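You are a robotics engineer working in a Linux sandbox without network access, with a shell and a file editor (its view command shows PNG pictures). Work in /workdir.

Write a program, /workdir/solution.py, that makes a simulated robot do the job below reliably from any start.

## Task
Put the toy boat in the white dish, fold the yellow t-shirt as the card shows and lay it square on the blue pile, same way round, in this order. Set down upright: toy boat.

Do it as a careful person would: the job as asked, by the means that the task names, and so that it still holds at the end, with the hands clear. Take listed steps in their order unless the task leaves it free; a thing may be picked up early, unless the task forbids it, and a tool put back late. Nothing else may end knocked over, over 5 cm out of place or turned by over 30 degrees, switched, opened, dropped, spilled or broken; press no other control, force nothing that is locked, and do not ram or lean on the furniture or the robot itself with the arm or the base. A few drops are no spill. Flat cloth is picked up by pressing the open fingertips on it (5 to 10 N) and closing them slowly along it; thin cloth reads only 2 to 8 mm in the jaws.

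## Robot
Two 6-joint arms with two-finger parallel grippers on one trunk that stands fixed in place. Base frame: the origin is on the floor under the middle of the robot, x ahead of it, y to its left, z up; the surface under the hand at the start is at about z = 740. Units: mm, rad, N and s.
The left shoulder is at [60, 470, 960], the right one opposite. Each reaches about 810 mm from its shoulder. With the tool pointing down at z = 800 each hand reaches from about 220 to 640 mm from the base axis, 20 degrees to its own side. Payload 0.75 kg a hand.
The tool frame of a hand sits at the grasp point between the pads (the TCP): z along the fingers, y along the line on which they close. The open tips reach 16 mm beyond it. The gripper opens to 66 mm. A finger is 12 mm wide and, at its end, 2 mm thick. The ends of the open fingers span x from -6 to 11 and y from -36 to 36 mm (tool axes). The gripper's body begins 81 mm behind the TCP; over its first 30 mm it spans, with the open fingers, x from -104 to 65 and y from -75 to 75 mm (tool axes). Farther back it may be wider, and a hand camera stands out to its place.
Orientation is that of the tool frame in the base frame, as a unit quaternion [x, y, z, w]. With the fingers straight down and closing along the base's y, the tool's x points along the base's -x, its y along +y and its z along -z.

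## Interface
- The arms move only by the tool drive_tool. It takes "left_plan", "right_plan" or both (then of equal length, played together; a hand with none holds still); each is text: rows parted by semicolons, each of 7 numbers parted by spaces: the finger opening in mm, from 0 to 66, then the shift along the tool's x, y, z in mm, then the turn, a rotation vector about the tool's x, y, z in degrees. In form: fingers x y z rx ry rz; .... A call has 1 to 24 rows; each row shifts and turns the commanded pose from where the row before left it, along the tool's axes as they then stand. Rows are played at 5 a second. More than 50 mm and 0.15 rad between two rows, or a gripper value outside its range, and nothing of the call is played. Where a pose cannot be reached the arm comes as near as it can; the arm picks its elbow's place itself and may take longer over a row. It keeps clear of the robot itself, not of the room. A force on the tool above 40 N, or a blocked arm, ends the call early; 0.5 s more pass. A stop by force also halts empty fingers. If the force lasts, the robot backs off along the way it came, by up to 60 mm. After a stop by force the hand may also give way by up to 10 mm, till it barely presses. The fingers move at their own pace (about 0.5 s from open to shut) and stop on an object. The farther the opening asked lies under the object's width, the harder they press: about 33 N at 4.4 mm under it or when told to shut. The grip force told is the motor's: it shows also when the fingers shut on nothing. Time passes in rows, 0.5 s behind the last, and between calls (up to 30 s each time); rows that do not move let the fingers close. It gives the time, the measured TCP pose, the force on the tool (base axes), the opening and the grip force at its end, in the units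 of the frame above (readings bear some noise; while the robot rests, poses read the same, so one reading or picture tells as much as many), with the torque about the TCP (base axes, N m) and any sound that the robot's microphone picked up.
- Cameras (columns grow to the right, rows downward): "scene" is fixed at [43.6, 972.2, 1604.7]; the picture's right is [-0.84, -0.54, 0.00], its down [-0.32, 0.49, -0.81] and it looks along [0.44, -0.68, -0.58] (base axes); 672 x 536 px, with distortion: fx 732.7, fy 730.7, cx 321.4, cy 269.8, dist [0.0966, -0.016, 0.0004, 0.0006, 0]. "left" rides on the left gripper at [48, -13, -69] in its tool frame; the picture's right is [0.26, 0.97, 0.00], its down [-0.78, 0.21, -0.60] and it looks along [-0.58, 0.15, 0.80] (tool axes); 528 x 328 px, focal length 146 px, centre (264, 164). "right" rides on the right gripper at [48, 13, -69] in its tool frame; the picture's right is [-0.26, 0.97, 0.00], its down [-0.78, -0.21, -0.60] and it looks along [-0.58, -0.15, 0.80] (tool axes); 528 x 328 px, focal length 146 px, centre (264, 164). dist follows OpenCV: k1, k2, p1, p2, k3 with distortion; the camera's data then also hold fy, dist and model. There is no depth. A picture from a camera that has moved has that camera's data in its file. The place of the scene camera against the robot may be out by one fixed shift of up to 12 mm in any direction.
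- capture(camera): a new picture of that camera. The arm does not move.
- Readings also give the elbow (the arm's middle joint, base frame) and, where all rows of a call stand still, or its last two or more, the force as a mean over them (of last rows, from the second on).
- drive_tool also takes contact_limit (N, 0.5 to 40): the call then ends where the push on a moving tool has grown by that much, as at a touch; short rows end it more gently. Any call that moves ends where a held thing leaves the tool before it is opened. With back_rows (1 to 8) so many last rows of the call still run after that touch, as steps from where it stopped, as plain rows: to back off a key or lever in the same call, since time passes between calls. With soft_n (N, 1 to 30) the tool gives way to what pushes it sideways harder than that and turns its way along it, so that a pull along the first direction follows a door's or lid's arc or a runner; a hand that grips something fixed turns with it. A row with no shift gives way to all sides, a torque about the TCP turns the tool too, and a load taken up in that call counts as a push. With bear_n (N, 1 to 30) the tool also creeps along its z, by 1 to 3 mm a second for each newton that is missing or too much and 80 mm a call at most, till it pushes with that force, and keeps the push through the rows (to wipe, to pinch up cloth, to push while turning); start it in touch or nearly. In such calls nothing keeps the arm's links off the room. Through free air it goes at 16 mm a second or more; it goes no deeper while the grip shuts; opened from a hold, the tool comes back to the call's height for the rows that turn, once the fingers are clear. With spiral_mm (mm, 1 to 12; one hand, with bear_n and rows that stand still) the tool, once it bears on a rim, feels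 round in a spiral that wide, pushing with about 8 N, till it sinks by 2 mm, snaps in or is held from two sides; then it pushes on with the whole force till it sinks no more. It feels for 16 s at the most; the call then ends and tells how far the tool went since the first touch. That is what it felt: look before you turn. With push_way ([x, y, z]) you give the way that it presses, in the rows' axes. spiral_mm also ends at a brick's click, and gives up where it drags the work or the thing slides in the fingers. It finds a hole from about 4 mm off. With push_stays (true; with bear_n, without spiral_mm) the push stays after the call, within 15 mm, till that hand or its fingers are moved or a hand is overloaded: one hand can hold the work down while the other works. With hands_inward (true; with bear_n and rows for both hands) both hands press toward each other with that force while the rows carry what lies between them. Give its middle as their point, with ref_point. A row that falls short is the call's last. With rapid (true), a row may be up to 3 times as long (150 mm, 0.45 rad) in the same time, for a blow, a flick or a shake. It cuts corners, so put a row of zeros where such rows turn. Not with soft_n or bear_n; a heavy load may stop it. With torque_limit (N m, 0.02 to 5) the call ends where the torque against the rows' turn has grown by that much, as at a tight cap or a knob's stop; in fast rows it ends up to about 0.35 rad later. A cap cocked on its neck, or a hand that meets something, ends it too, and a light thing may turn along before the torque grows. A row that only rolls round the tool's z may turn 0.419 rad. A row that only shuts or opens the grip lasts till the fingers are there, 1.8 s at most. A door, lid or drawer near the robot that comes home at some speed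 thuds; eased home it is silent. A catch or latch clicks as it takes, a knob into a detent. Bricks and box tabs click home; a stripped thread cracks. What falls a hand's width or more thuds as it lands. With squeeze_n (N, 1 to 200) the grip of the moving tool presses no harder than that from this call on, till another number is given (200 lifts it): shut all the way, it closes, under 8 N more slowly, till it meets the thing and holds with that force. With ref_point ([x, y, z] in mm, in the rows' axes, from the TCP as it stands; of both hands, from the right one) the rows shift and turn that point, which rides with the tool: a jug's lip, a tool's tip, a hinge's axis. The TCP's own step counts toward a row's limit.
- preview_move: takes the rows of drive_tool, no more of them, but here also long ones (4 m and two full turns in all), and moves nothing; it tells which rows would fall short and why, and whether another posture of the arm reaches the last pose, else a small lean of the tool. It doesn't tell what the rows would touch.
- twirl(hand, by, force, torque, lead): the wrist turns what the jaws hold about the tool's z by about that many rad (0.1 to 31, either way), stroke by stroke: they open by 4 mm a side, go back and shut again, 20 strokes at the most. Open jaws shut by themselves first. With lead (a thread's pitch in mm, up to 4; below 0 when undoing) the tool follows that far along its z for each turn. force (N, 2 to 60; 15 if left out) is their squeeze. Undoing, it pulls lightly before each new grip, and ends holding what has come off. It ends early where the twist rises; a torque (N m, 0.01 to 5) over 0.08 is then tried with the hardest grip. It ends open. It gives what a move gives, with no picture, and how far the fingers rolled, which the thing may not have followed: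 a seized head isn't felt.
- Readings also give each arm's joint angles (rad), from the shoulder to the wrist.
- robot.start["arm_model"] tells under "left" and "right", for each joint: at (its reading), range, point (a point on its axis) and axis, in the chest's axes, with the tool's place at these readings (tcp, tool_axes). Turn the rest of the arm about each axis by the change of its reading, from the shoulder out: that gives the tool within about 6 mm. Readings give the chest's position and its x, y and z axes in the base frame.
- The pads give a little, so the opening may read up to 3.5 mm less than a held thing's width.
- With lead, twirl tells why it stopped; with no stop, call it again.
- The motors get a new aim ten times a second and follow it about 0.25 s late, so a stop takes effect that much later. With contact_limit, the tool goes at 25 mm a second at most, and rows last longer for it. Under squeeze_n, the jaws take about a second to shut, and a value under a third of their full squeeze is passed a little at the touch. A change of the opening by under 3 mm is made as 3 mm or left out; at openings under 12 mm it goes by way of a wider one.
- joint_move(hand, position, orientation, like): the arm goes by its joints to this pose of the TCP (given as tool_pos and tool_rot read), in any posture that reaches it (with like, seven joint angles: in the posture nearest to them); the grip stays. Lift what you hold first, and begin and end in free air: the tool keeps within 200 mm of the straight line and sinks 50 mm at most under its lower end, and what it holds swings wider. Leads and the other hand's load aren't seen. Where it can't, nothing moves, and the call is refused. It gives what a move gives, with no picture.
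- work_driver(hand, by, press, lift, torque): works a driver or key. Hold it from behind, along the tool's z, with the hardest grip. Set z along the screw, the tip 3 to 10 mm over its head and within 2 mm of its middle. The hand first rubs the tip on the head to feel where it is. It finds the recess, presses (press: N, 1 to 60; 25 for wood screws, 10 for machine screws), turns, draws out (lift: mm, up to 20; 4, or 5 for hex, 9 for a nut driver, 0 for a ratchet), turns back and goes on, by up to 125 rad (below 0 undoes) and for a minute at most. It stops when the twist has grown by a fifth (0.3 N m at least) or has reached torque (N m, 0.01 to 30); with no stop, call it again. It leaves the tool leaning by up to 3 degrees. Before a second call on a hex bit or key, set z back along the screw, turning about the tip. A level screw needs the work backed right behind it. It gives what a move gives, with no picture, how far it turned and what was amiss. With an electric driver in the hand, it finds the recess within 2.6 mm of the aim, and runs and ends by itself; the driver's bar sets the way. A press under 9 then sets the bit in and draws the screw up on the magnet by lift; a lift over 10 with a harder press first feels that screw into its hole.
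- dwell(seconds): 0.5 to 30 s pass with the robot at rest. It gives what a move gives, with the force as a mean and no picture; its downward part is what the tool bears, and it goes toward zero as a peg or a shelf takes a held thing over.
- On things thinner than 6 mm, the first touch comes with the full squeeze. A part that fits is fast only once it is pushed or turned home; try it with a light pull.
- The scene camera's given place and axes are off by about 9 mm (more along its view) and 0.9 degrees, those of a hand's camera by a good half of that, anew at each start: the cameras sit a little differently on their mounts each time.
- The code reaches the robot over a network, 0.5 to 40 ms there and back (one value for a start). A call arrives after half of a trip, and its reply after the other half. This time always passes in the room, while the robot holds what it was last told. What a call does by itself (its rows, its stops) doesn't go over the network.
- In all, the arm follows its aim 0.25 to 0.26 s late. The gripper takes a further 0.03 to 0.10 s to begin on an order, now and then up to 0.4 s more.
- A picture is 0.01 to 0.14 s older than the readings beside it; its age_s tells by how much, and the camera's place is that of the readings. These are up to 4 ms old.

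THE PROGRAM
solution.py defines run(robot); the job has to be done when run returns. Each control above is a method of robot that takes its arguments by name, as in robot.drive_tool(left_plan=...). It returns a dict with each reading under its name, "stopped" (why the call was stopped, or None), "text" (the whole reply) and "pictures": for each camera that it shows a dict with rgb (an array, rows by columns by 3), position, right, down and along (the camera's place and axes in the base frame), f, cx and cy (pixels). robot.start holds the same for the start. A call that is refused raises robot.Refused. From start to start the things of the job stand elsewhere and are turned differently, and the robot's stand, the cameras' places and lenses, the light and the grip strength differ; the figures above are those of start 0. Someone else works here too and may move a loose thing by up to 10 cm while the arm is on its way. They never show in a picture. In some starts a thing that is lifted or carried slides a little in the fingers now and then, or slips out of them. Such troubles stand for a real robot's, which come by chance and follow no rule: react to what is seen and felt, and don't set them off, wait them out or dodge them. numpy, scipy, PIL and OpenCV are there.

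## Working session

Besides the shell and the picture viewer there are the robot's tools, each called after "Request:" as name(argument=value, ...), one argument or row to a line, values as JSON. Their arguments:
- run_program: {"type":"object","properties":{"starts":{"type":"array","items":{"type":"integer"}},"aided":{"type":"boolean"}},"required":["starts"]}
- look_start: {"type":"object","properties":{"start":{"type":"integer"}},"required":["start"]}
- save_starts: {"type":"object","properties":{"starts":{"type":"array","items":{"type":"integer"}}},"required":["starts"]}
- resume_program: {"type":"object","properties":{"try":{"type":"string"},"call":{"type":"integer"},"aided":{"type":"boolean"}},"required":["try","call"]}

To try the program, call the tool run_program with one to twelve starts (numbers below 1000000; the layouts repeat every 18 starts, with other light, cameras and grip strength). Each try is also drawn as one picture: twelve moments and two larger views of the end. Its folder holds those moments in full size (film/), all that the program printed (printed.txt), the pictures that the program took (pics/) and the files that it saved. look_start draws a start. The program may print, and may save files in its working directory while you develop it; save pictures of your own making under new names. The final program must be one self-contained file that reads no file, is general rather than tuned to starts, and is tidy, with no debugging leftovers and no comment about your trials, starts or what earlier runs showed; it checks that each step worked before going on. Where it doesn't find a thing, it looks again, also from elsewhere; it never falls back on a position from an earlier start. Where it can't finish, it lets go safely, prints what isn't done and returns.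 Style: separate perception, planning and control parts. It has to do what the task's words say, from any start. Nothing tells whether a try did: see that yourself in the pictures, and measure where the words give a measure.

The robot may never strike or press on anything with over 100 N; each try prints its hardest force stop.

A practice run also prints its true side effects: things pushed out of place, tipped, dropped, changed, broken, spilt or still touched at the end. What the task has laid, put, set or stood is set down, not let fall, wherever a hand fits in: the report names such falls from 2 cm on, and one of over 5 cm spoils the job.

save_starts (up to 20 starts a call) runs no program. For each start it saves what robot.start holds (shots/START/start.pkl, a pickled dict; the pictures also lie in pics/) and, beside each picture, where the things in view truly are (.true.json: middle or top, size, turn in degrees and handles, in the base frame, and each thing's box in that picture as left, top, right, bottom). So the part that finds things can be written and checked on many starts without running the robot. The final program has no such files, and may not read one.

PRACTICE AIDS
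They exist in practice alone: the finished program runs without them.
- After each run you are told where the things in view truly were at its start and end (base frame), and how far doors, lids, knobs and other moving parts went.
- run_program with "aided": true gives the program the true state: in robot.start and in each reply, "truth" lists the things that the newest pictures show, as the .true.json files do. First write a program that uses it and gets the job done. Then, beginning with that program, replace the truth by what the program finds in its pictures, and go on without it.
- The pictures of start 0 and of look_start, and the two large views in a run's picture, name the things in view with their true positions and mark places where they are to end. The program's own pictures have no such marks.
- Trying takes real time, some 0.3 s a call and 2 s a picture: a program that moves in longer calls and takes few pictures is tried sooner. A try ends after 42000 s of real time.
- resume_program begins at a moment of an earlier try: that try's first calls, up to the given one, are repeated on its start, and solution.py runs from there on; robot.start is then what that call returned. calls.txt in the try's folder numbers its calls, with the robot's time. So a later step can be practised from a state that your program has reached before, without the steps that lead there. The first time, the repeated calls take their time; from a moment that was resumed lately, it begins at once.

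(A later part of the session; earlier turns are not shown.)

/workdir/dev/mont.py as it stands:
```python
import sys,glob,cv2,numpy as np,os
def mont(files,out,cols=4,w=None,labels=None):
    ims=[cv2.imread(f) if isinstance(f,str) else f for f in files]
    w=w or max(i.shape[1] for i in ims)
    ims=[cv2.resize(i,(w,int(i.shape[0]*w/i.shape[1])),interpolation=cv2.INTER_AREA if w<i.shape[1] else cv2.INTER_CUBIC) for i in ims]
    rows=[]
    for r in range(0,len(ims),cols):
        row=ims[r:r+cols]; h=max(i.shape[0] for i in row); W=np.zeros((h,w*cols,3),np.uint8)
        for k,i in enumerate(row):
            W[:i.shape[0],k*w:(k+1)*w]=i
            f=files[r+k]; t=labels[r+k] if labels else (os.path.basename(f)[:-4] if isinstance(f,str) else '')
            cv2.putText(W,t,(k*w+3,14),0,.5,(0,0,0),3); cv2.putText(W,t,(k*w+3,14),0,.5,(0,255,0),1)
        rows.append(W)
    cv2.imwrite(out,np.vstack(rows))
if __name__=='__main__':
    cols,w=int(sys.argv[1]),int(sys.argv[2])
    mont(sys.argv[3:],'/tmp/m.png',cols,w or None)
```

```bash
cd /workdir; cat dev/exp.py dev/build.py dev/o.sh dev/mm.py; cat dev/src/p40_see.py; ls runs; cat solution.py | tail -20
```

```text
import sys; sys.path.insert(0,'/workdir/dev')
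from harness import *
from core import *
from viz import *
import traceback
WORK=Grid((120,-460),(720,480),1.25)
def overview(B,R,tag,c=-140,z=745):
    S=[]
    for x in (250,490):
        S+=B.look({'left':np.array([x,c+150,z]),'right':np.array([x,c-150,z])},400,0.0)
    save(B,R,tag,S,z); return S
def save(B,R,tag,S,z=745):
    m,q=mosaic(S,WORK,z); im=top(m,scale=170); axes(im,WORK); t=R.truth.get('yellow t-shirt')
    if t:
        for i,p in enumerate(t['own_corners']): dot(im,WORK,p,t=str(i))
        dot(im,WORK,t['neck'],t='n')
    cv2.imwrite(f'm_{tag}.png',im)
    slim=[]
    for s in S:
        import copy; s=copy.copy(s); s.colour=s.colour.astype(np.float16); s.free=s.free.astype(np.float16); slim.append(s)
    pickle.dump((slim,t,B.room),open(f's_{tag}.pkl','wb'))
    R.say(tag,{k:v for k,v in (t or {}).items() if k not in('box','name','corners')})
def scene(R,tag):
    p=R.capture(camera='scene')['pictures']['scene']; cv2.imwrite(f'v_{tag}.png',np.asarray(p['rgb'])[...,::-1])
def prefix(robot,boat=True):
    R=Spy(robot); B=Bench(R); S=B.survey(); pickle.dump(B.dump+(R.truth,),open('survey.pkl','wb')); R.say('surveyed')
    pickle.dump((B.eyes.errors,B.eyes.free,B.eyes.tint,B.room),open('bench.pkl','wb'))
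    if boat:
        try: BoatJob(B,S).run()
        except Exception: traceback.print_exc(file=sys.stdout)
        R.say('boat done',R.truth.get('toy boat'))
    return R,B,S
def keys(R):
    t=R.truth['yellow t-shirt']; return np.array(t['own_corners']),np.array(t['neck']),np.array(t['centre'])

def resumed(robot,src):
    R=Spy(robot); R.start=R.dwell(seconds=0.5); B=Bench(R)
    E,free,tint,B.room=pickle.load(open(f'/workdir/runs/{src}/bench.pkl','rb')); pickle.dump((E,free,tint,B.room),open('bench.pkl','wb'))
    B.arms.set_offsets({h:E[h][:6] for h in HANDS}); ey=Eyes.__new__(Eyes); ey.arms,ey.errors,ey.free,ey.tint=B.arms,E,free,tint; B.eyes=ey
    R.capture(camera='left'); R.capture(camera='right')
    return R,B,ClothHands(B)
def two(x,y,s,z): return {'left':np.array([x,y+s/2,z],float),'right':np.array([x,y-s/2,z],float)}
def arc(C,ends,height,step=22,n=6,zend=752):
    t=C.tips(); L=[]
    for a in np.linspace(0,np.pi,n+1)[1:]:
        L.append(C.leg({h:at_height(t[h][:2]+(ends[h][:2]-t[h][:2])*(1-np.cos(a))/2,745+(zend-745)*min(1,2*a/np.pi)+(height[h] if isinstance(height,dict) else height)*np.sin(a)) for h in ends},step))
    return L
def near(B,R,tag,p=(400,-150),hand='right'):
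    S=B.look({hand:np.array([p[0]-110,p[1],745.])},400,0.0)+B.look({hand:np.array([p[0]+110,p[1],745.])},400,0.0); save(B,R,tag,S); return S
def ymask(S,grid=WORK,z=748):
    m,q=mosaic(S,grid,z); return ndimage.binary_fill_holes(largest(grid.closed(grid.opened(is_yellow(m)&(q>0),3),4)))
def one(B,R,tag,p,d=330,hand='right',z=748):
    S=B.look({hand:at_height(p,745.)},d,0.0); save(B,R,tag,S,z); return S
V=lambda *a: np.array(a,float)
RUN=int(os.getcwd().split('/')[-1].split('_')[0]) if '_start' in os.getcwd() else 0
def show(R,tag,cl,S,B,marks=(),lines=()):
    G=Grid((120,-520),(720,420),1.5) if 'pile' not in tag and tag!='st' else Grid(B.room.pile.centre-(160,250),B.room.pile.centre+(160,250),0.8); m,q=mosaic(S,G,cl.z if hasattr(cl,'z') else 750); im=top(m,scale=170); axes(im,G); t=R.truth.get('yellow t-shirt')
    if t:
        for i,p in enumerate(t['own_corners']): dot(im,G,p,t=str(i))
        dot(im,G,t['neck'],t='n')
    for p in marks: dot(im,G,p,(255,0,0),3)
    for L in lines:
        for p in L: dot(im,G,p,(0,150,0),1)
    cv2.imwrite(f'm_{tag}.png',im); import copy; slim=[]
    for s in S:
        s=copy.copy(s); s.colour=s.colour.astype(np.float16); s.free=s.free.astype(np.float16); slim.append(s)
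    pickle.dump((slim,t,B.room),open(f's_{tag}.pkl','wb'))
    R.say(tag,*[(t or {}).get(k) for k in('own_corners','neck','top_z')])
def load(f):
    S,t,room=pickle.load(open(f'/workdir/runs/{f}.pkl','rb'))
    for s in S: s.colour=s.colour.astype(np.float32); s.free=s.free.astype(np.float32)
    return S,t,room

def hook(R,B):
    n=[0]
    def sh(tag,cl,marks=(),lines=()):
        n[0]+=1; show(R,f'{n[0]:02d}{tag}',cl,cl.shots,B,marks,lines)
    def sc(tag):
        n[0]+=1; scene(R,f'{n[0]:02d}{tag}'); t=R.truth.get('yellow t-shirt') or {}
        R.say(tag,t.get('own_corners'),t.get('neck'),*[B.arms.tip(h) for h in HANDS],list(B.arms.opening.values()))
    DBG.show=sh; DBG.scene=sc; DBG.R=R
def stereo(R,B,tag='st'):
    p=B.room.pile; S=[]
    for u,v,dyaw in ((-70,60,0),(-70,-60,0),(0,0,0),(-110,0,0)):
        S+=B.look({'left':at_height(p.world((u,v)),800.)},290,p.yaw+dyaw)
    show(R,tag,None,S,B); R.say('pile',R.truth.get('folded blue t-shirt'))
import glob,re,sys
src=''.join(open(f).read() for f in sorted(glob.glob('/workdir/dev/src/p*.py')))
open('/workdir/dev/core.py','w').write(src)
final=''.join(l for l in src.splitlines(True) if '#DBG' not in l).rstrip()+'\n'
open('/workdir/dev/final.py','w').write(final)
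#!/bin/bash
for d in "$@"; do echo "== $d"; sed 's/array//g; s/np.float64//g; s/[()]//g; s/  */ /g' /workdir/runs/$d/out.txt | cut -c1-${W:-230} | grep -v "${X:-^boat\|^grip\|^down}"; done
import sys,cv2,glob,os
sys.path.insert(0,'/workdir/dev')
from mont import mont
cols,w,x0=int(sys.argv[1]),int(sys.argv[2]),int(sys.argv[3]); fs=[];ims=[]
for a in sys.argv[4:]:
    for f in sorted(glob.glob('/workdir/runs/'+a),key=lambda f:(os.path.dirname(f),os.path.getmtime(f))):
        im=cv2.imread(f); n=os.path.basename(f)
        im=im[:,x0:] if n.startswith('m_') else im[100:480,250:672] if n.startswith('v_') else im
        ims.append(im); fs.append(f.split('runs/')[1].replace('start','s').replace('.png',''))
mont(ims,'/tmp/m.png',cols,w,fs)
# ======================================================================================
# Perception: views from above
# ======================================================================================

def clear_of_fingers(shots):
    """The part of a hand camera's picture that its open fingers leave free."""
    stack = np.array([cv2.blur(shot.rgb, (3, 3)) for shot in shots]).astype(int)
    level = stack.max(axis=3)
    black = (level < 90) & (level - stack.min(axis=3) < 12 + level // 8)
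    fingers = (black.mean(axis=0) > 0.7).astype(np.uint8)
    fingers[:70] = 0
    fingers = cv2.dilate(cv2.morphologyEx(fingers, cv2.MORPH_OPEN, np.ones((3, 3))), np.ones((11, 11)))
    return np.cumsum(fingers, axis=0) == 0


class Grid:
    """Square cells over a part of the table; rows run along x, columns along y."""

    def __init__(self, low, high, cell):
        self.low, self.cell = np.array(low, float), cell
        self.shape = tuple(np.ceil((np.array(high) - self.low) / cell).astype(int) + 1)
        self.xy = self.low + np.moveaxis(np.indices(self.shape), 0, -1) * cell

    @classmethod
    def around(cls, centre, radius, cell):
        return cls(np.asarray(centre)[:2] - radius, np.asarray(centre)[:2] + radius, cell)

    def sample(self, values, points, outside=0.0):
        index = (np.asarray(points, float)[..., :2] - self.low) / self.cell
        flat = ndimage.map_coordinates(np.asarray(values, np.float32), index.reshape(-1, 2).T, order=1, cval=outside)
        return flat.reshape(index.shape[:-1])

    def fill(self, polygon):
        mask = np.zeros(self.shape, np.uint8)
        corners = np.round((np.asarray(polygon)[:, 1::-1] - self.low[::-1]) / self.cell * 16).astype(np.int32)
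        return cv2.fillPoly(mask, [corners], 1, shift=4) > 0

    def depth(self, mask):
        """Distance to the mask's outline: positive inside it, negative outside."""
        inner, outer = (cv2.distanceTransform(m.astype(np.uint8), cv2.DIST_L2, 0) for m in (mask, ~mask))
        return np.clip((inner - outer + np.where(mask, -0.5, 0.5)) * self.cell, -2000, 2000)

    def disc(self, radius):
        size = 2 * int(round(radius / self.cell)) + 1
        return cv2.getStructuringElement(cv2.MORPH_ELLIPSE, (size, size))

    def opened(self, mask, radius):
        return cv2.morphologyEx(mask.astype(np.uint8), cv2.MORPH_OPEN, self.disc(radius)) > 0

    def closed(self, mask, radius):
        return cv2.morphologyEx(mask.astype(np.uint8), cv2.MORPH_CLOSE, self.disc(radius)) > 0

    def area(self, mask):
        return mask.sum() * self.cell ** 2


def largest(mask):
    labels, count = ndimage.label(mask)
    return labels == 1 + np.bincount(labels.ravel())[1:].argmax() if count else mask


def flatten(shot, grid, z):
    """A picture laid onto the level plane at z, and how well it shows each cell (0: not at all)."""
    points = at_height(grid.xy, z)
    pixels = shot.project(points).astype(np.float32)
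    picture = cv2.remap(shot.colour, pixels, None, cv2.INTER_CUBIC)
    seen = cv2.remap(shot.free, pixels, None, cv2.INTER_LINEAR)
    sight = shot.position - points
    steepness = np.maximum(sight[..., 2], 0) / norm(sight)
    return picture, (seen * steepness ** 4 * (300 / norm(sight)) ** 2).astype(np.float32)


def mosaic(shots, grid, z, sharpness=4):
    """The pictures merged on a level plane, each cell mostly from the one that shows it best."""
    total, weights = np.zeros(grid.shape + (3,)), np.zeros(grid.shape)
    for shot in shots:
        picture, quality = flatten(shot, grid, z)
        weight = quality.astype(float) ** sharpness
        total += picture * weight[..., None]
        weights += weight
    return (total / np.maximum(weights, 1e-300)[..., None]).astype(np.float32), weights ** (1 / sharpness)


def table_colour(rgb, free):
    """The commonest bright and nearly neutral colour in a picture."""
    pixels = rgb[free].astype(float)[::7] + 1
    top = pixels.max(axis=1)
    pale = pixels[(top > 60) & (top - pixels.min(axis=1) < 0.3 * top)]
    return np.median(pale, axis=0) if len(pale) > 300 else None


class Eyes:
    """Takes calibrated pictures whose colours are scaled so that the table is near (1, 1, 1)."""

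    def __init__(self, arms, shots, errors):
        self.arms, self.errors = arms, errors
        self.free, self.tint = {}, {}
        for hand in HANDS:
            own = [shot for shot in shots if shot.hand == hand]
            clear = clear_of_fingers(own)
            inside = cv2.distanceTransform(np.pad(clear, 1).astype(np.uint8), cv2.DIST_L2, 3)[1:-1, 1:-1]
            self.free[hand] = np.clip((inside - 2) / 14, 0, 1)
            colours = [table_colour(shot.rgb, clear) for shot in own]
            self.tint[hand] = np.median([c for c in colours if c is not None], axis=0)
        for shot in shots:
            self.develop(shot)

    def develop(self, shot):
        shot.colour = (shot.rgb / self.tint[shot.hand]).astype(np.float32)
        level = shot.colour.max(axis=2)
        black = (level < 0.42) & (level - shot.colour.min(axis=2) < 0.06 + 0.15 * level)
        black = cv2.dilate(cv2.morphologyEx(black.astype(np.uint8), cv2.MORPH_OPEN, np.ones((5, 5))), np.ones((5, 5)))
        shot.free = self.free[shot.hand] * np.where(black, 0.05, 1).astype(np.float32)
        return shot.place(self.errors[shot.hand])

    def shoot(self, hand):
        return self.develop(self.arms.capture(hand))


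002_start0
003_start0
003_start1
003_start2
003_start3
004_start1
004_start13
004_start2
004_start3
005_start0
005_start1
005_start10
005_start11
005_start2
005_start3
005_start4
005_start5
005_start6
005_start7
005_start8
005_start9
006_start0
006_start1
006_start12
006_start13
006_start14
006_start15
006_start16
006_start17
006_start2
006_start3
006_start5
006_start6
007_start6
008_start6
009_start6
010_start6
011_start6
012_start6
013_start6
014_start6
015_start6
016_start6
017_start6
018_start6
019_start6
020_start0
020_start1
020_start11
020_start14
020_start16
020_start2
020_start3
020_start4
020_start5
020_start6
020_start7
020_start8
021_start4
022_start0
022_start1
022_start11
022_start14
022_start2
022_start3
022_start4
022_start7
023_start2
024_start2
025_start7
026_start7
import sys; sys.path.insert(0,'/workdir/dev')
from exp import *
def run(robot):
    R,B,C=resumed(robot,'022_start7'); hook(R,B); B.room=B.room._replace(pile_z=782.)
    try:
        F=Folder(B,C,plan_flat_lay(B.room)); F.sides(); F.hem(); box=F.package()
        K=Stacker(B,C); home=K.fetch_pile(box); lay=K.turn_over(box); K.look(lay); K.push_pile(B.room.pile.local(home.centre)[1]); K.look(B.room.pile);  stereo(R,B)
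    except Exception: traceback.print_exc(file=sys.stdout)
    R.say('end')
```

```bash
cd /workdir; python3 dev/mm.py 5 380 0 '024_start2/[mv]_*.png' '026_start7/[mv]_*.png'; W=260 dev/o.sh 024_start2 026_start7 | head -80
```

```text
== 024_start2
frame [ 244.2 -300.9] 35.2 40:127/140 80:195/171 120:240/202 160:215/186 200:158/150 240:156/152 280:157/154 320:156/156 360:154/157 400:155/153
[11 t=180.1 r=9] 01flat [[510.0, 60.0, 749.0], [677.0, -183.0, 749.0], [441.0, -377.0, 741.0], [203.0, -42.0, 741.0]] [259.0, -291.0, 742.0] 772.0
 shut 1.7 'right', 3.6, 28.9, [ 656.9, -175.4, 740. ], [3. , 3.2, 7.7], 35, 24
frame [ 253.5 -297.2] 34.3 40:140/133 80:206/167 120:241/187 160:211/178 200:159/119 240:159/106 280:158/91 320:157/79 360:156/74 400:155/67
[25 t=198.4 r=129] 02r1 [[523.0, 59.0, 750.0], [609.0, -108.0, 753.0], [462.0, -364.0, 741.0], [208.0, -41.0, 741.0]] [266.0, -292.0, 742.0] 775.0
 shut 1.5 'right', 3.0, 33.2, [ 464., -370., 740.], [-2. , 0.5, 4.2], 34, 0
frame [ 253.7 -298. ] 34.4 40:140/96 80:205/98 120:243/99 160:211/102 200:159/99 240:159/98 280:158/91 320:157/86 360:156/78 400:155/71
[39 t=216.5 r=284] 03r2 [[523.0, 59.0, 750.0], [600.0, -91.0, 764.0], [372.0, -241.0, 747.0], [208.0, -41.0, 741.0]] [267.0, -292.0, 742.0] 787.0
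 shut 1.6 'right', 2.6, 30.8, [222., -42., 740.], [1.4, 1.4, 4.2], 19, 31 'left', 2.6, 22.5, [515.7, 52.5, 740. ], [ 4.2, -5.5, 4.8], 4, 14
frame [ 253.7 -287.2] 34.7 40:89/91 80:93/94 120:93/97 160:92/98 200:76/96 240:94/92 280:93/87 320:93/79 360:91/71 400:90/62
[56 t=244.8 r=524] 04strip [[585.0, -27.0, 750.0], [592.0, -70.0, 765.0], [371.0, -231.0, 747.0], [349.0, -245.0, 769.0]] [263.0, -277.0, 743.0] 783.0
hem {'left': [416.9, 73.7], 'right': [413.6, -45.8]}
 shut 2.3 'left', 5.6, 4.5, [554.7, 10.5, 740. ], [ 0.8, -9.9, 8.1], -55, 38 'right', 4.3, 33.0, [620. , -89.7, 740. ], [1.3, 6.3, 8.7], 35, 24
[64 t=259.8 r=772] hemdown [[307.0, -198.0, 792.0], [339.0, -261.0, 792.0], [375.0, -233.0, 747.0], [344.0, -251.0, 762.0]] [266.0, -273.0, 744.0] [ 276.2 -177.1 773.9] [ 352. -270.2 784. ] [3.3, 4.3]
package Boxcentre=[ 343.8, -228.8], yaw=0.5232783307401352, size=[206. , 192.4]
[71 t=272.7 r=863] 06package [[297.0, -227.0, 779.0], [322.0, -264.0, 793.0], [375.0, -233.0, 747.0], [347.0, -249.0, 764.0]] [266.0, -273.0, 743.0] 802.0
[72 t=272.7 r=865] end [[297.0, -227.0, 779.0], [322.0, -264.0, 793.0], [375.0, -233.0, 747.0], [347.0, -249.0, 764.0]] [266.0, -273.0, 743.0] [325.1 369.7 976.8] [ 325.7 -240.6 1046.3] [24.4, 66.0]
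 shut 1.9 'left', 5.0, 8.0, [ 385.5, -119.1, 740. ], [-0.6, -8.4, 6.6], -60, 24 'right', 7.9, 12.7, [ 459.7, -247.6, 740. ], [ 3.8, -0.7, 10.3], 120, 14
pile lay Boxcentre=[356.5, 195. ], yaw=0.2003985443916913, size=[223.3, 179.3] Boxcentre=[356.5, 195. ], yaw=0.2003985443916913, size=[223.3, 179.3] 0.0
[80 t=285.5 r=1048] up [[266.0, -211.0, 827.0], [321.0, -296.0, 836.0], [330.0, -256.0, 927.0], [306.0, -280.0, 895.0]] [329.0, -255.0, 808.0] [ 276.6 -178.6 980.7] [ 355.6 -308.4 1007. ] [4.6, 7.3]
[82 t=289.2 r=1105] over [[439.0, 283.0, 843.0], [464.0, 182.0, 839.0], [473.0, 205.0, 935.0], [448.0, 196.0, 899.0]] [492.0, 221.0, 821.0] [ 452.6 287.4 1004. ] [ 481.7 138.7 1007.4] [4.6, 6.9]
laid [11.4, -5.2, 2.3], 4.6 [ 7.7, -2.4, -0.8], 7.3
on pile Boxcentre=[339.1, 193.7], yaw=0.32175057275673646, size=[232.1, 204.9] Boxcentre=[356.5, 195. ], yaw=0.2003985443916913, size=[223.3, 179.3]
[90 t=300.8 r=1213] 10pile [[382.0, 291.0, 785.0], [408.0, 175.0, 801.0], [345.0, 178.0, 803.0], [363.0, 193.0, 787.0]] [440.0, 220.0, 783.0] 822.0
[91 t=300.8 r=1214] laid [[382.0, 291.0, 785.0], [408.0, 175.0, 801.0], [345.0, 178.0, 803.0], [363.0, 193.0, 787.0]] [440.0, 220.0, 783.0] [ 337.7 198.1 1067.3] [ 333.6 -367.8 980.1] [65.7, 44.2]
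[91 t=300.8 r=1214] end
== 026_start7
best_frame [ 230. -250.] 28.0 28.084962511496258
frame [ 249.3 -282.4] 32.8 40:116/140 80:197/173 120:237/175 160:214/161 200:156/148 240:156/150 280:156/151 320:155/153 360:153/155 400:151/142
[11 t=181.1 r=17] 01flat [[519.0, 69.0, 741.0], [663.0, -186.0, 742.0], [401.0, -337.0, 741.0], [214.0, -32.0, 743.0]] [251.0, -273.0, 742.0] 774.0
 shut 2.1 'right', 3.9, 26.2, [ 448., -352., 740.], [-1.1, -0. , 4.5], 33, 0
frame [ 251.9 -279.4] 31.8 40:133/90 80:209/90 120:231/86 160:213/83 200:157/93 240:159/101 280:160/108 320:159/111 360:156/114 400:156/118
[25 t=199.5 r=142] 02r1 [[519.0, 69.0, 742.0], [643.0, -154.0, 756.0], [369.0, -278.0, 761.0], [214.0, -32.0, 742.0]] [253.0, -275.0, 742.0] 787.0
 shut 1.6 'right', 4.6, 4.5, [ 630. , -168.1, 740. ], [3.8, 2.7, 6.3], 32, 17
frame [ 253.8 -282.2] 31.5 40:131/85 80:208/88 120:236/89 160:214/92 200:159/97 240:160/101 280:160/102 320:159/102 360:156/100 400:154/97
[39 t=221.6 r=266] 03r2 [[530.0, 69.0, 742.0], [638.0, -126.0, 756.0], [377.0, -280.0, 763.0], [214.0, -29.0, 746.0]] [254.0, -274.0, 742.0] 788.0
 shut 1.5 'right', 7.1, 3.9, [228., -30., 740.], [0.8, 1.6, 4.3], 17, 28 'left', 2.3, 27.2, [532.1, 50. , 740. ], [ 2.7, -3.9, 4.6], 2, 17
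frame [ 258.3 -276. ] 35.4 40:86/84 80:88/87 120:90/90 160:92/92 200:64/97 240:95/98 280:97/99 320:96/99 360:100/97 400:98/89
[56 t=249.9 r=460] 04strip [[571.0, -1.0, 749.0], [628.0, -87.0, 757.0], [378.0, -275.0, 762.0], [358.0, -228.0, 773.0]] [257.0, -265.0, 743.0] 782.0
hem {'left': [413.4, 82.1], 'right': [408.3, -74.3]}
 shut 1.6 'left', 3.2, 33.6, [547.5, 30.7, 740. ], [ 0.8, -10. , 4.6], -55, 21 'right', 5.3, 20.3, [634. , -99.8, 740. ], [4.5, 5.6, 9.4], 65, 38
[64 t=263.2 r=586] hemdown [[303.0, -175.0, 787.0], [402.0, -243.0, 795.0], [387.0, -276.0, 759.0], [365.0, -232.0, 764.0]] [271.0, -261.0, 742.0] [ 283.3 -158.7 778.3] [ 409.1 -258.5 784.9] [3.2, 5.3]
package Boxcentre=[ 369.7, -210.1], yaw=0.4949873374242888, size=[214.1, 204.4]
[71 t=272.2 r=641] 06package [[289.0, -190.0, 780.0], [399.0, -240.0, 795.0], [390.0, -274.0, 757.0], [365.0, -231.0, 766.0]] [271.0, -261.0, 742.0] 797.0
pile Boxcentre=[390.1, 375.9], yaw=-0.2964099325879947, size=[216.5, 180.6] [396.0, 371.0, 771.0] -107.0
pushed -82.0 [-3.3 5.3 -6.6] [ 7.9 2. -5.6]
pile Boxcentre=[367.4, 307.3], yaw=-0.3182451632719805, size=[215.7, 177.3] [372.0, 301.0, 771.0] -109.0
pushed -14.0 [-1.2 5.5 -6.9] [ 7.9 2.7 -4. ]
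pile Boxcentre=[364.5, 298.7], yaw=-0.35787189287285476, size=[215.6, 177.3] [369.0, 292.0, 771.0] -111.0
 shut 2.0 'left', 5.5, 5.3, [415.2, -94.4, 740. ], [ -1.7, -10.2, 10.6], -62, 24 'right', 7.4, 14.0, [ 491.4, -235.6, 740. ], [-1.8, 0.5, 6.1], 118, 10
[98 t=312.7 r=919] over [[459.0, 385.0, 833.0], [371.0, 189.0, 862.0], [416.0, 210.0, 921.0], [462.0, 295.0, 847.0]] [458.0, 247.0, 810.0] [ 483.3 335.6 1017.5] [ 425.4 181.9 1009.8] [2.8, 6.7]
laid [ 2.3, -0.7, 0.5], 3.0 [4.3, 0.4, 3.3], 6.7
on pile Boxcentre=[366.8, 299.5], yaw=-0.3309368144883018, size=[214.7, 224.2] Boxcentre=[364.5, 298.7], yaw=-0.35787189287285476, size=[215.6, 177.3] off [1.9 1.6] 1.5 5.0
[107 t=327.1 r=1036] 08pile [[441.0, 365.0, 766.0], [336.0, 204.0, 753.0], [338.0, 246.0, 790.0], [432.0, 308.0, 791.0]] [443.0, 245.0, 783.0] 830.0
pushed 81.27296555386248 [-3.6 -1.6 -6.4] [ 5.2 -7.1 -5.9]
on pile Boxcentre=[397.8, 378.9], yaw=-0.3685767451546214, size=[216.4, 223.5] Boxcentre=[393. , 374.8], yaw=-0.35787189287285476, size=[215.6, 177.3] off [3.1 5.5] -0.6 6.6
[115 t=339.2 r=1117] 09pile [[475.0, 441.0, 766.0], [367.0, 282.0, 754.0], [369.0, 325.0, 790.0], [465.0, 384.0, 791.0]] [475.0, 321.0, 784.0] 830.0
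[123 t=345.6 r=1129] st [[475.0, 441.0, 766.0], [367.0, 282.0, 754.0], [369.0, 325.0, 790.0], [465.0, 384.0, 791.0]] [475.0, 321.0, 784.0] 830.0
[123 t=345.6 r=1129] pile {'name': 'folded blue t-shirt', 'centre': [401.0, 370.0, 771.0], 'size': [189.0, 229.0, 21.0], 'yaw': -113.0, 'tilt': 0, 'foot_top_z': [761.0, 782.0]}
[123 t=345.6 r=1129] end
```

View /tmp/m.png

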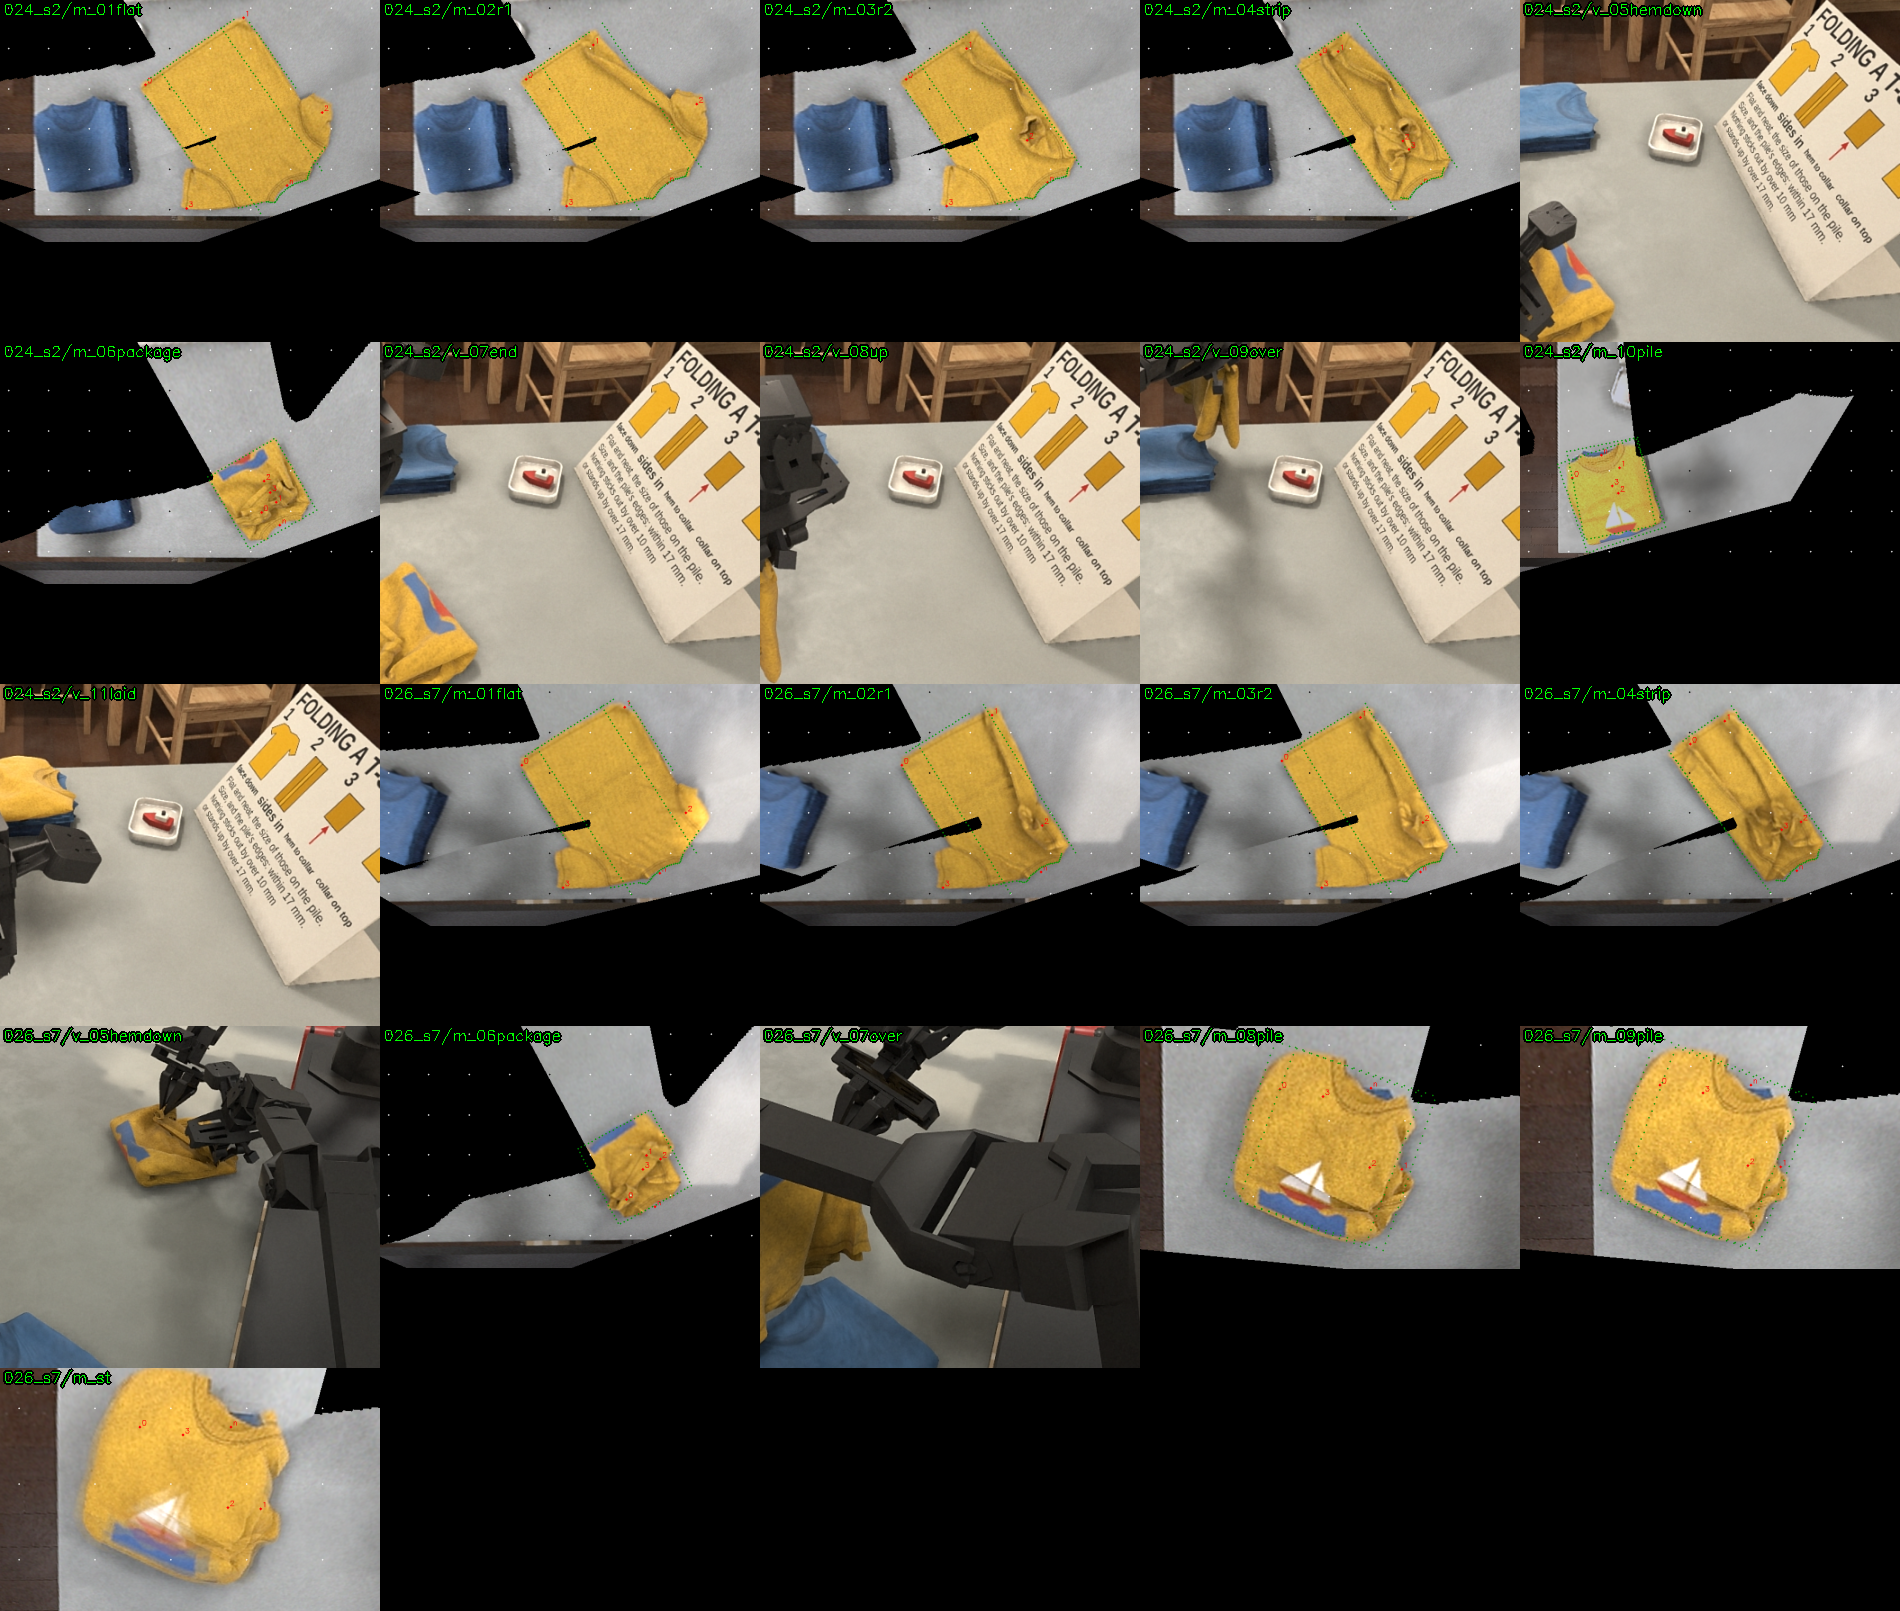

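```bash
cd /workdir; cat dev/src/p45_find.py; cat dev/harness.py; cat dev/mock.py dev/t14.py
```

```text
# ======================================================================================
# Perception: the things on the table
# ======================================================================================

class Placed:
    """Converts between the table's axes and those of a thing with a `centre` and a `yaw`."""

    def local(self, points):
        return turned(np.asarray(points)[..., :2] - self.centre, -self.yaw)

    def world(self, points):
        return self.centre + turned(points, self.yaw)


class Frame(Placed, namedtuple("Frame", "centre yaw")):
    """Level axes."""


class Box(Placed, namedtuple("Box", "centre yaw size")):
    """A level rectangle; its first side runs along `yaw`."""

    @classmethod
    def around(cls, points):
        centre, size, angle = cv2.minAreaRect(np.asarray(points, np.float32))
        box = cls(np.array(centre), np.radians(angle), np.array(size))
        return box if size[0] >= size[1] else cls(box.centre, box.yaw + np.pi / 2, box.size[::-1])

    def reversed(self):
        return self._replace(yaw=wrap(self.yaw + np.pi))

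    def corners(self, margin=0.0):
        return self.world(np.array([[1, 1], [1, -1], [-1, -1], [-1, 1]]) * (self.size / 2 + margin))

    def distance(self, points):
        """Distance to the rectangle's outline, negative inside it."""
        beyond = np.abs(self.local(points)) - self.size / 2
        return norm(np.maximum(beyond, 0)) + np.minimum(beyond.max(axis=-1), 0)


def excess(picture, channel, over):
    """By which share of it one colour channel exceeds another."""
    return (picture[..., channel] - picture[..., over]) / (np.maximum(picture[..., channel], 0) + 0.05)


def is_red(picture):
    return excess(picture, 0, 1) > 0.45


def is_blue(picture):
    return excess(picture, 2, 0) > 0.3


def is_yellow(picture):
    return (excess(picture, 1, 2) > 0.37) & ~is_red(picture)


def blobs(mask):
    labels, count = ndimage.label(mask)
    return [labels == label for label in range(1, count + 1)]


def hull(grid, mask):
    return cv2.convexHull(grid.xy[mask].astype(np.float32))[:, 0].astype(float)


ROOM = Grid((40, -860), (960, 700), 4.0)
BENCH = Grid((120, -620), (840, 580), 2.5)


def find_table(shots):
    """The outline of the table top."""
    picture, _ = mosaic(shots, ROOM, TABLE_Z)
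    level = picture.max(axis=2)
    pale = (level > 0.55) & (level - picture.min(axis=2) < 0.16 * level)
    top = largest(ROOM.opened(pale | is_blue(picture) | is_yellow(picture), 24))
    return hull(ROOM, top) if top.any() else None


def find_card(points):
    """The ground that the leaning card stands on, from points on its printed face."""
    points = points[(points[:, 2] > TABLE_Z + 40) & (points[:, 2] < TABLE_Z + 280) & (norm(points[:, :2]) < 1200)]
    if len(points) < 60:
        return None
    trios = points[np.random.default_rng(0).integers(len(points), size=(300, 3))]
    normals = np.cross(trios[:, 1] - trios[:, 0], trios[:, 2] - trios[:, 0])
    near = np.abs(((points[:, None] - trios[:, 0]) * unit(normals)).sum(axis=2)) < 8
    face = points[near[:, np.argmax(near.sum(axis=0) * (norm(normals) > 1))]]
    middle = face.mean(axis=0)
    normal = np.linalg.svd(face - middle, full_matrices=False)[2][2]
    normal *= np.sign(-normal[:2] @ middle[:2])
    back = -unit(normal[:2])
    foot = middle[:2] - back * (middle[2] - TABLE_Z) * normal[2] / norm(normal[:2])
    low, high = np.percentile((face[:, :2] - foot) @ left_of(back), [1, 99])
    return Box(foot + back * 85 + left_of(back) * (low + high) / 2, heading(back), np.array([170, high - low + 90]))


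def find_pile(shots, z):
    """The top shirt of the blue pile; the box's yaw points to its collar."""
    rough = largest(ROOM.opened(is_blue(mosaic(shots, ROOM, z)[0]), 32))
    if ROOM.area(rough) < 15000:
        return None
    grid = Grid.around(ROOM.xy[rough].mean(axis=0), 210, 1.5)
    picture, _ = mosaic(shots, grid, z)
    blue = largest(grid.opened(is_blue(picture), 4))
    lit = picture[..., 2] > 0.55 * np.median(picture[blue, 2])
    top = ndimage.binary_fill_holes(largest(grid.opened(blue & lit, 4)))
    pile = Box.around(grid.xy[top])
    along, across = np.moveaxis(pile.local(grid.xy), -1, 0)
    neckline = grid.fill(hull(grid, top)) & ~top & (np.abs(across) < pile.size[1] / 4)
    return pile if np.sign(along[neckline]).sum() > 0 else pile.reversed()


def find_dish(shots, grid, keep_out):
    """The rim of the dish: the bright, rounded rectangle that best stands out from the table."""
    picture, quality = mosaic(shots, grid, TABLE_Z + 18)
    white = cv2.GaussianBlur(picture.min(axis=2), None, 0.7)
    best, best_contrast = None, 1.08
    for level in np.arange(0.85, 1.7, 0.05):
        bright = grid.opened(ndimage.binary_fill_holes((white > level) & (quality > 0)), 12)
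        for blob in blobs(bright):
            if not 5000 < grid.area(blob) < 25000:
                continue
            box = Box.around(grid.xy[blob])
            if (grid.area(blob) < 0.85 * box.size.prod() or box.size[0] > 1.7 * box.size[1]
                    or any(thing.distance(box.centre) < 30 for thing in keep_out)):
                continue
            inner, outer = (grid.sample(white, np.linspace(c, np.roll(c, 1, axis=0), 14)[2:-2]).mean(axis=0)
                            for c in (box.corners(-2), box.corners(5)))
            contrast = np.sort(inner / np.maximum(outer, 0.1))[:2].mean()
            if contrast > best_contrast:
                best, best_contrast = box, contrast
    return best


def find_boat(shots, grid, deck_z):
    """The boat's hull: a red blob of its size that isn't a print on the shirt. Yaw points to the bow."""
    picture, _ = mosaic(shots, grid, deck_z)
    red, yellow = is_red(picture), is_yellow(picture)
    hulls = []
    for blob in blobs(grid.closed(red, 10)):
        if grid.area(blob) > 200:
            box = Box.around(grid.xy[blob])
            around = np.abs(box.distance(grid.xy) - 12) < 8
            if 25 < box.size[0] < 100 and 14 < box.size[1] < 60 and yellow[around].mean() < 0.5:
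                hulls.append(blob)
    if not hulls:
        return None
    points = grid.xy[grid.fill(hull(grid, max(hulls, key=np.sum)))]
    yaw = heading(np.linalg.eigh(np.cov(points.T))[1][:, 1])
    low, high = (f(turned(points, -yaw), axis=0) for f in (np.min, np.max))
    boat = Box(turned((low + high) / 2, yaw), yaw, high - low)
    return boat if boat.local(points)[:, 0].mean() < 0 else boat.reversed()


def find_yellow(shots, room, z):
    """Where the yellow shirt lies, as a mask on the ROOM grid."""
    yellow = is_yellow(mosaic(shots, ROOM, z)[0]) & (room.card.distance(ROOM.xy) > 0)
    yellow &= ROOM.depth(ROOM.fill(room.table)) > -40
    return ndimage.binary_fill_holes(largest(ROOM.closed(ROOM.opened(yellow, 8), 8)))


Room = namedtuple("Room", "table card pile pile_z dish")


import re,os,sys,time,pickle,json
os.environ['OMP_NUM_THREADS']=os.environ['OPENBLAS_NUM_THREADS']='1'
import numpy as np, cv2
cv2.setNumThreads(1)
np.set_printoptions(precision=1,suppress=True,linewidth=220)
class Spy:
    def __init__(s,robot):
        s._r=robot; s.start=robot.start; s.Refused=robot.Refused; s.n=0; s.t0=time.time(); s.t=robot.start.get('time_s',0)
        s.truth={}; s._truth(robot.start); s.f=open('calls.log','w',buffering=1); s.limit=1e9; s.tx=open('texts.log','w',buffering=1)
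        sys.stdout=open('out.txt','w',buffering=1)
        s.no=int(os.getcwd().split('start')[-1].split('_')[0])
    def _truth(s,r):
        seen=set()
        for t in r.get('truth',[]):
            k=t['name']+('_top' if 'top' in t else '')
            if k=='folded blue t-shirt' and t['centre'][2]<760: continue
            s.truth[k]=t
    def __getattr__(s,name):
        f=getattr(s._r,name)
        def g(**kw):
            if time.time()-s.t0>s.limit: raise SystemExit
            r=f(**kw); s.n+=1; s._truth(r); s.t=r.get('time_s',s.t); s.last=r
            s.f.write(json.dumps(dict(n=s.n,name=name,real=round(time.time()-s.t0,1),kw=kw,r={k:v for k,v in r.items() if k not in('pictures','text','truth')},shirt=s.truth.get('yellow t-shirt') if name=='capture' else None))+'\n')
            if name!='capture': s.tx.write(f'{s.n} {name} '+' '.join(k for k in kw if 'plan' not in k)+' | '+' / '.join(l for l in r.get('text','').split('\n') if not re.match(r'(left|right|chest|time_s|truth)[_ :]',l))[:600]+'\n')
            if r.get('stopped'): s.say('STOPPED',r['stopped'])
            return r
        return g
    def say(s,*a): print(f'[{s.n} t={s.t} r={time.time()-s.t0:.0f}]',*a)
from exp import *
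import io,contextlib,core
class Fake:
    """A robot that follows its commands exactly; records the closest approach of the two grippers."""
    class Refused(Exception): pass
    def __init__(s):
        s.P={h:parked(h) for h in HANDS}; s.o={h:66. for h in HANDS}; s.t=0.; s.held=0.; s.start=s.last=s.reply(); s.near=1e9; s.lean=0; s.trace=[]
    def reply(s):
        r={'time_s':s.t,'stopped':None,'text':''}
        for h in HANDS: r.update({h+'_tool_pos':s.P[h].p,h+'_tool_rot':Rotation.from_matrix(s.P[h].R).as_quat(),h+'_opening':max(s.o[h],3.),h+'_wrist_force':[0,0,0],h+'_grasp_force':0})
        s.last=r; return r
    def drive_tool(s,**kw):
        rows={h:[np.array(r.split(),float) for r in kw[h+'_plan'].split(';')] for h in HANDS if h+'_plan' in kw}
        n=len(list(rows.values())[0]); k=3 if kw.get('rapid') else 1; t=s.t
        for i in range(n):
            for h in rows:
                r=rows[h][i]; assert norm(r[1:4])<=50*k and np.radians(norm(r[4:]))<=0.15*k,(r,kw.keys())
                s.P[h]=Pose(s.P[h].p+s.P[h].R@r[1:4],s.P[h].R@from_rotvec(np.radians(r[4:]))); s.o[h]=r[0]
            b={h:[s.P[h].p+s.P[h].R@np.array(c) for c in itertools.product((-90,0,65),(-70,0,70),(-85,-130))] for h in HANDS}
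            s.near=min(s.near,norm(np.array(b['left'])[:,None]-np.array(b['right'])).min()); s.trace.append(dict(s.P))
        s.t+=n*0.2+0.5
        if min(s.o.values())<1: s.held+=s.t-t
        return s.reply()
    def joint_move(s,hand,position,orientation):
        s.P[hand]=Pose(np.array(position),Rotation.from_quat(orientation).as_matrix()); s.t+=0.8; return s.reply()
def bench(room):
    R=Fake(); B=Bench(R); B.room=room; B.arms.adrift=set()
    class E:
        def shoot(s,h): return None
    B.eyes=E(); DBG.show=lambda *a,**k:None; DBG.scene=lambda *a:None
    return R,B,ClothHands(B)
def fake(poly):
    c=Cloth.__new__(Cloth); c.mask=CLOTH.fill(np.asarray(poly,float)); c.points=CLOTH.xy[c.mask]; c.depth_map=CLOTH.depth(c.mask); return c
rooms=pickle.load(open('rooms.pkl','rb'))
from mock import *
rng=np.random.default_rng(int(sys.argv[1]) if len(sys.argv)>1 else 0)
for s,(room,heap) in rooms.items():
    room=room._replace(pile_z=782.); R,B,C=bench(room); o=io.StringIO(); err=''; t0=time.time()
    with contextlib.redirect_stdout(o):
        try:
            S=Spreader(B,C); f=S.flat; f=Frame(f.centre+rng.normal(0,8,2)+(8,-12),f.yaw+rng.normal(0.03,0.03))
            F=Folder(B,C,f)
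            def look(outline,tag=''):
                for u in (70,320): B.look({"right": at_height(F.frame.world((u, 0)), TABLE_Z)}, 400, F.frame.yaw)
                F.cloth=fake(F.frame.world(SHIRT_FOOTPRINT if tag!='strip' else [(0,93),(432,80),(432,-80),(0,-93)]))
            F.look=look; F.sides(); F.hem()
            box=Box(f.world((112,0)),f.yaw,V(224,186)); K=Stacker(B,C); K.find_pile=lambda: K.view(B.room.pile); home=K.fetch_pile(box); K.turn_over(box); K.view(B.room.pile)
            d=B.room.pile.local(home.centre)[1]
            if d>5: K.push_pile(d); K.view(B.room.pile)
            err=' off %.0f'%d
        except Exception as e: err=' '.join(l.split(', in ')[-1] for l in traceback.format_exc().splitlines() if ', in ' in l)+repr(e)+o.getvalue()[-200:]
    print(s,f.centre,round(np.degrees(f.yaw)),'t %.0f held %.0f near %.0f'%(R.t,R.held,min(hand_gap(*p.values()) for p in R.trace)),round(time.time()-t0,1),err)
```

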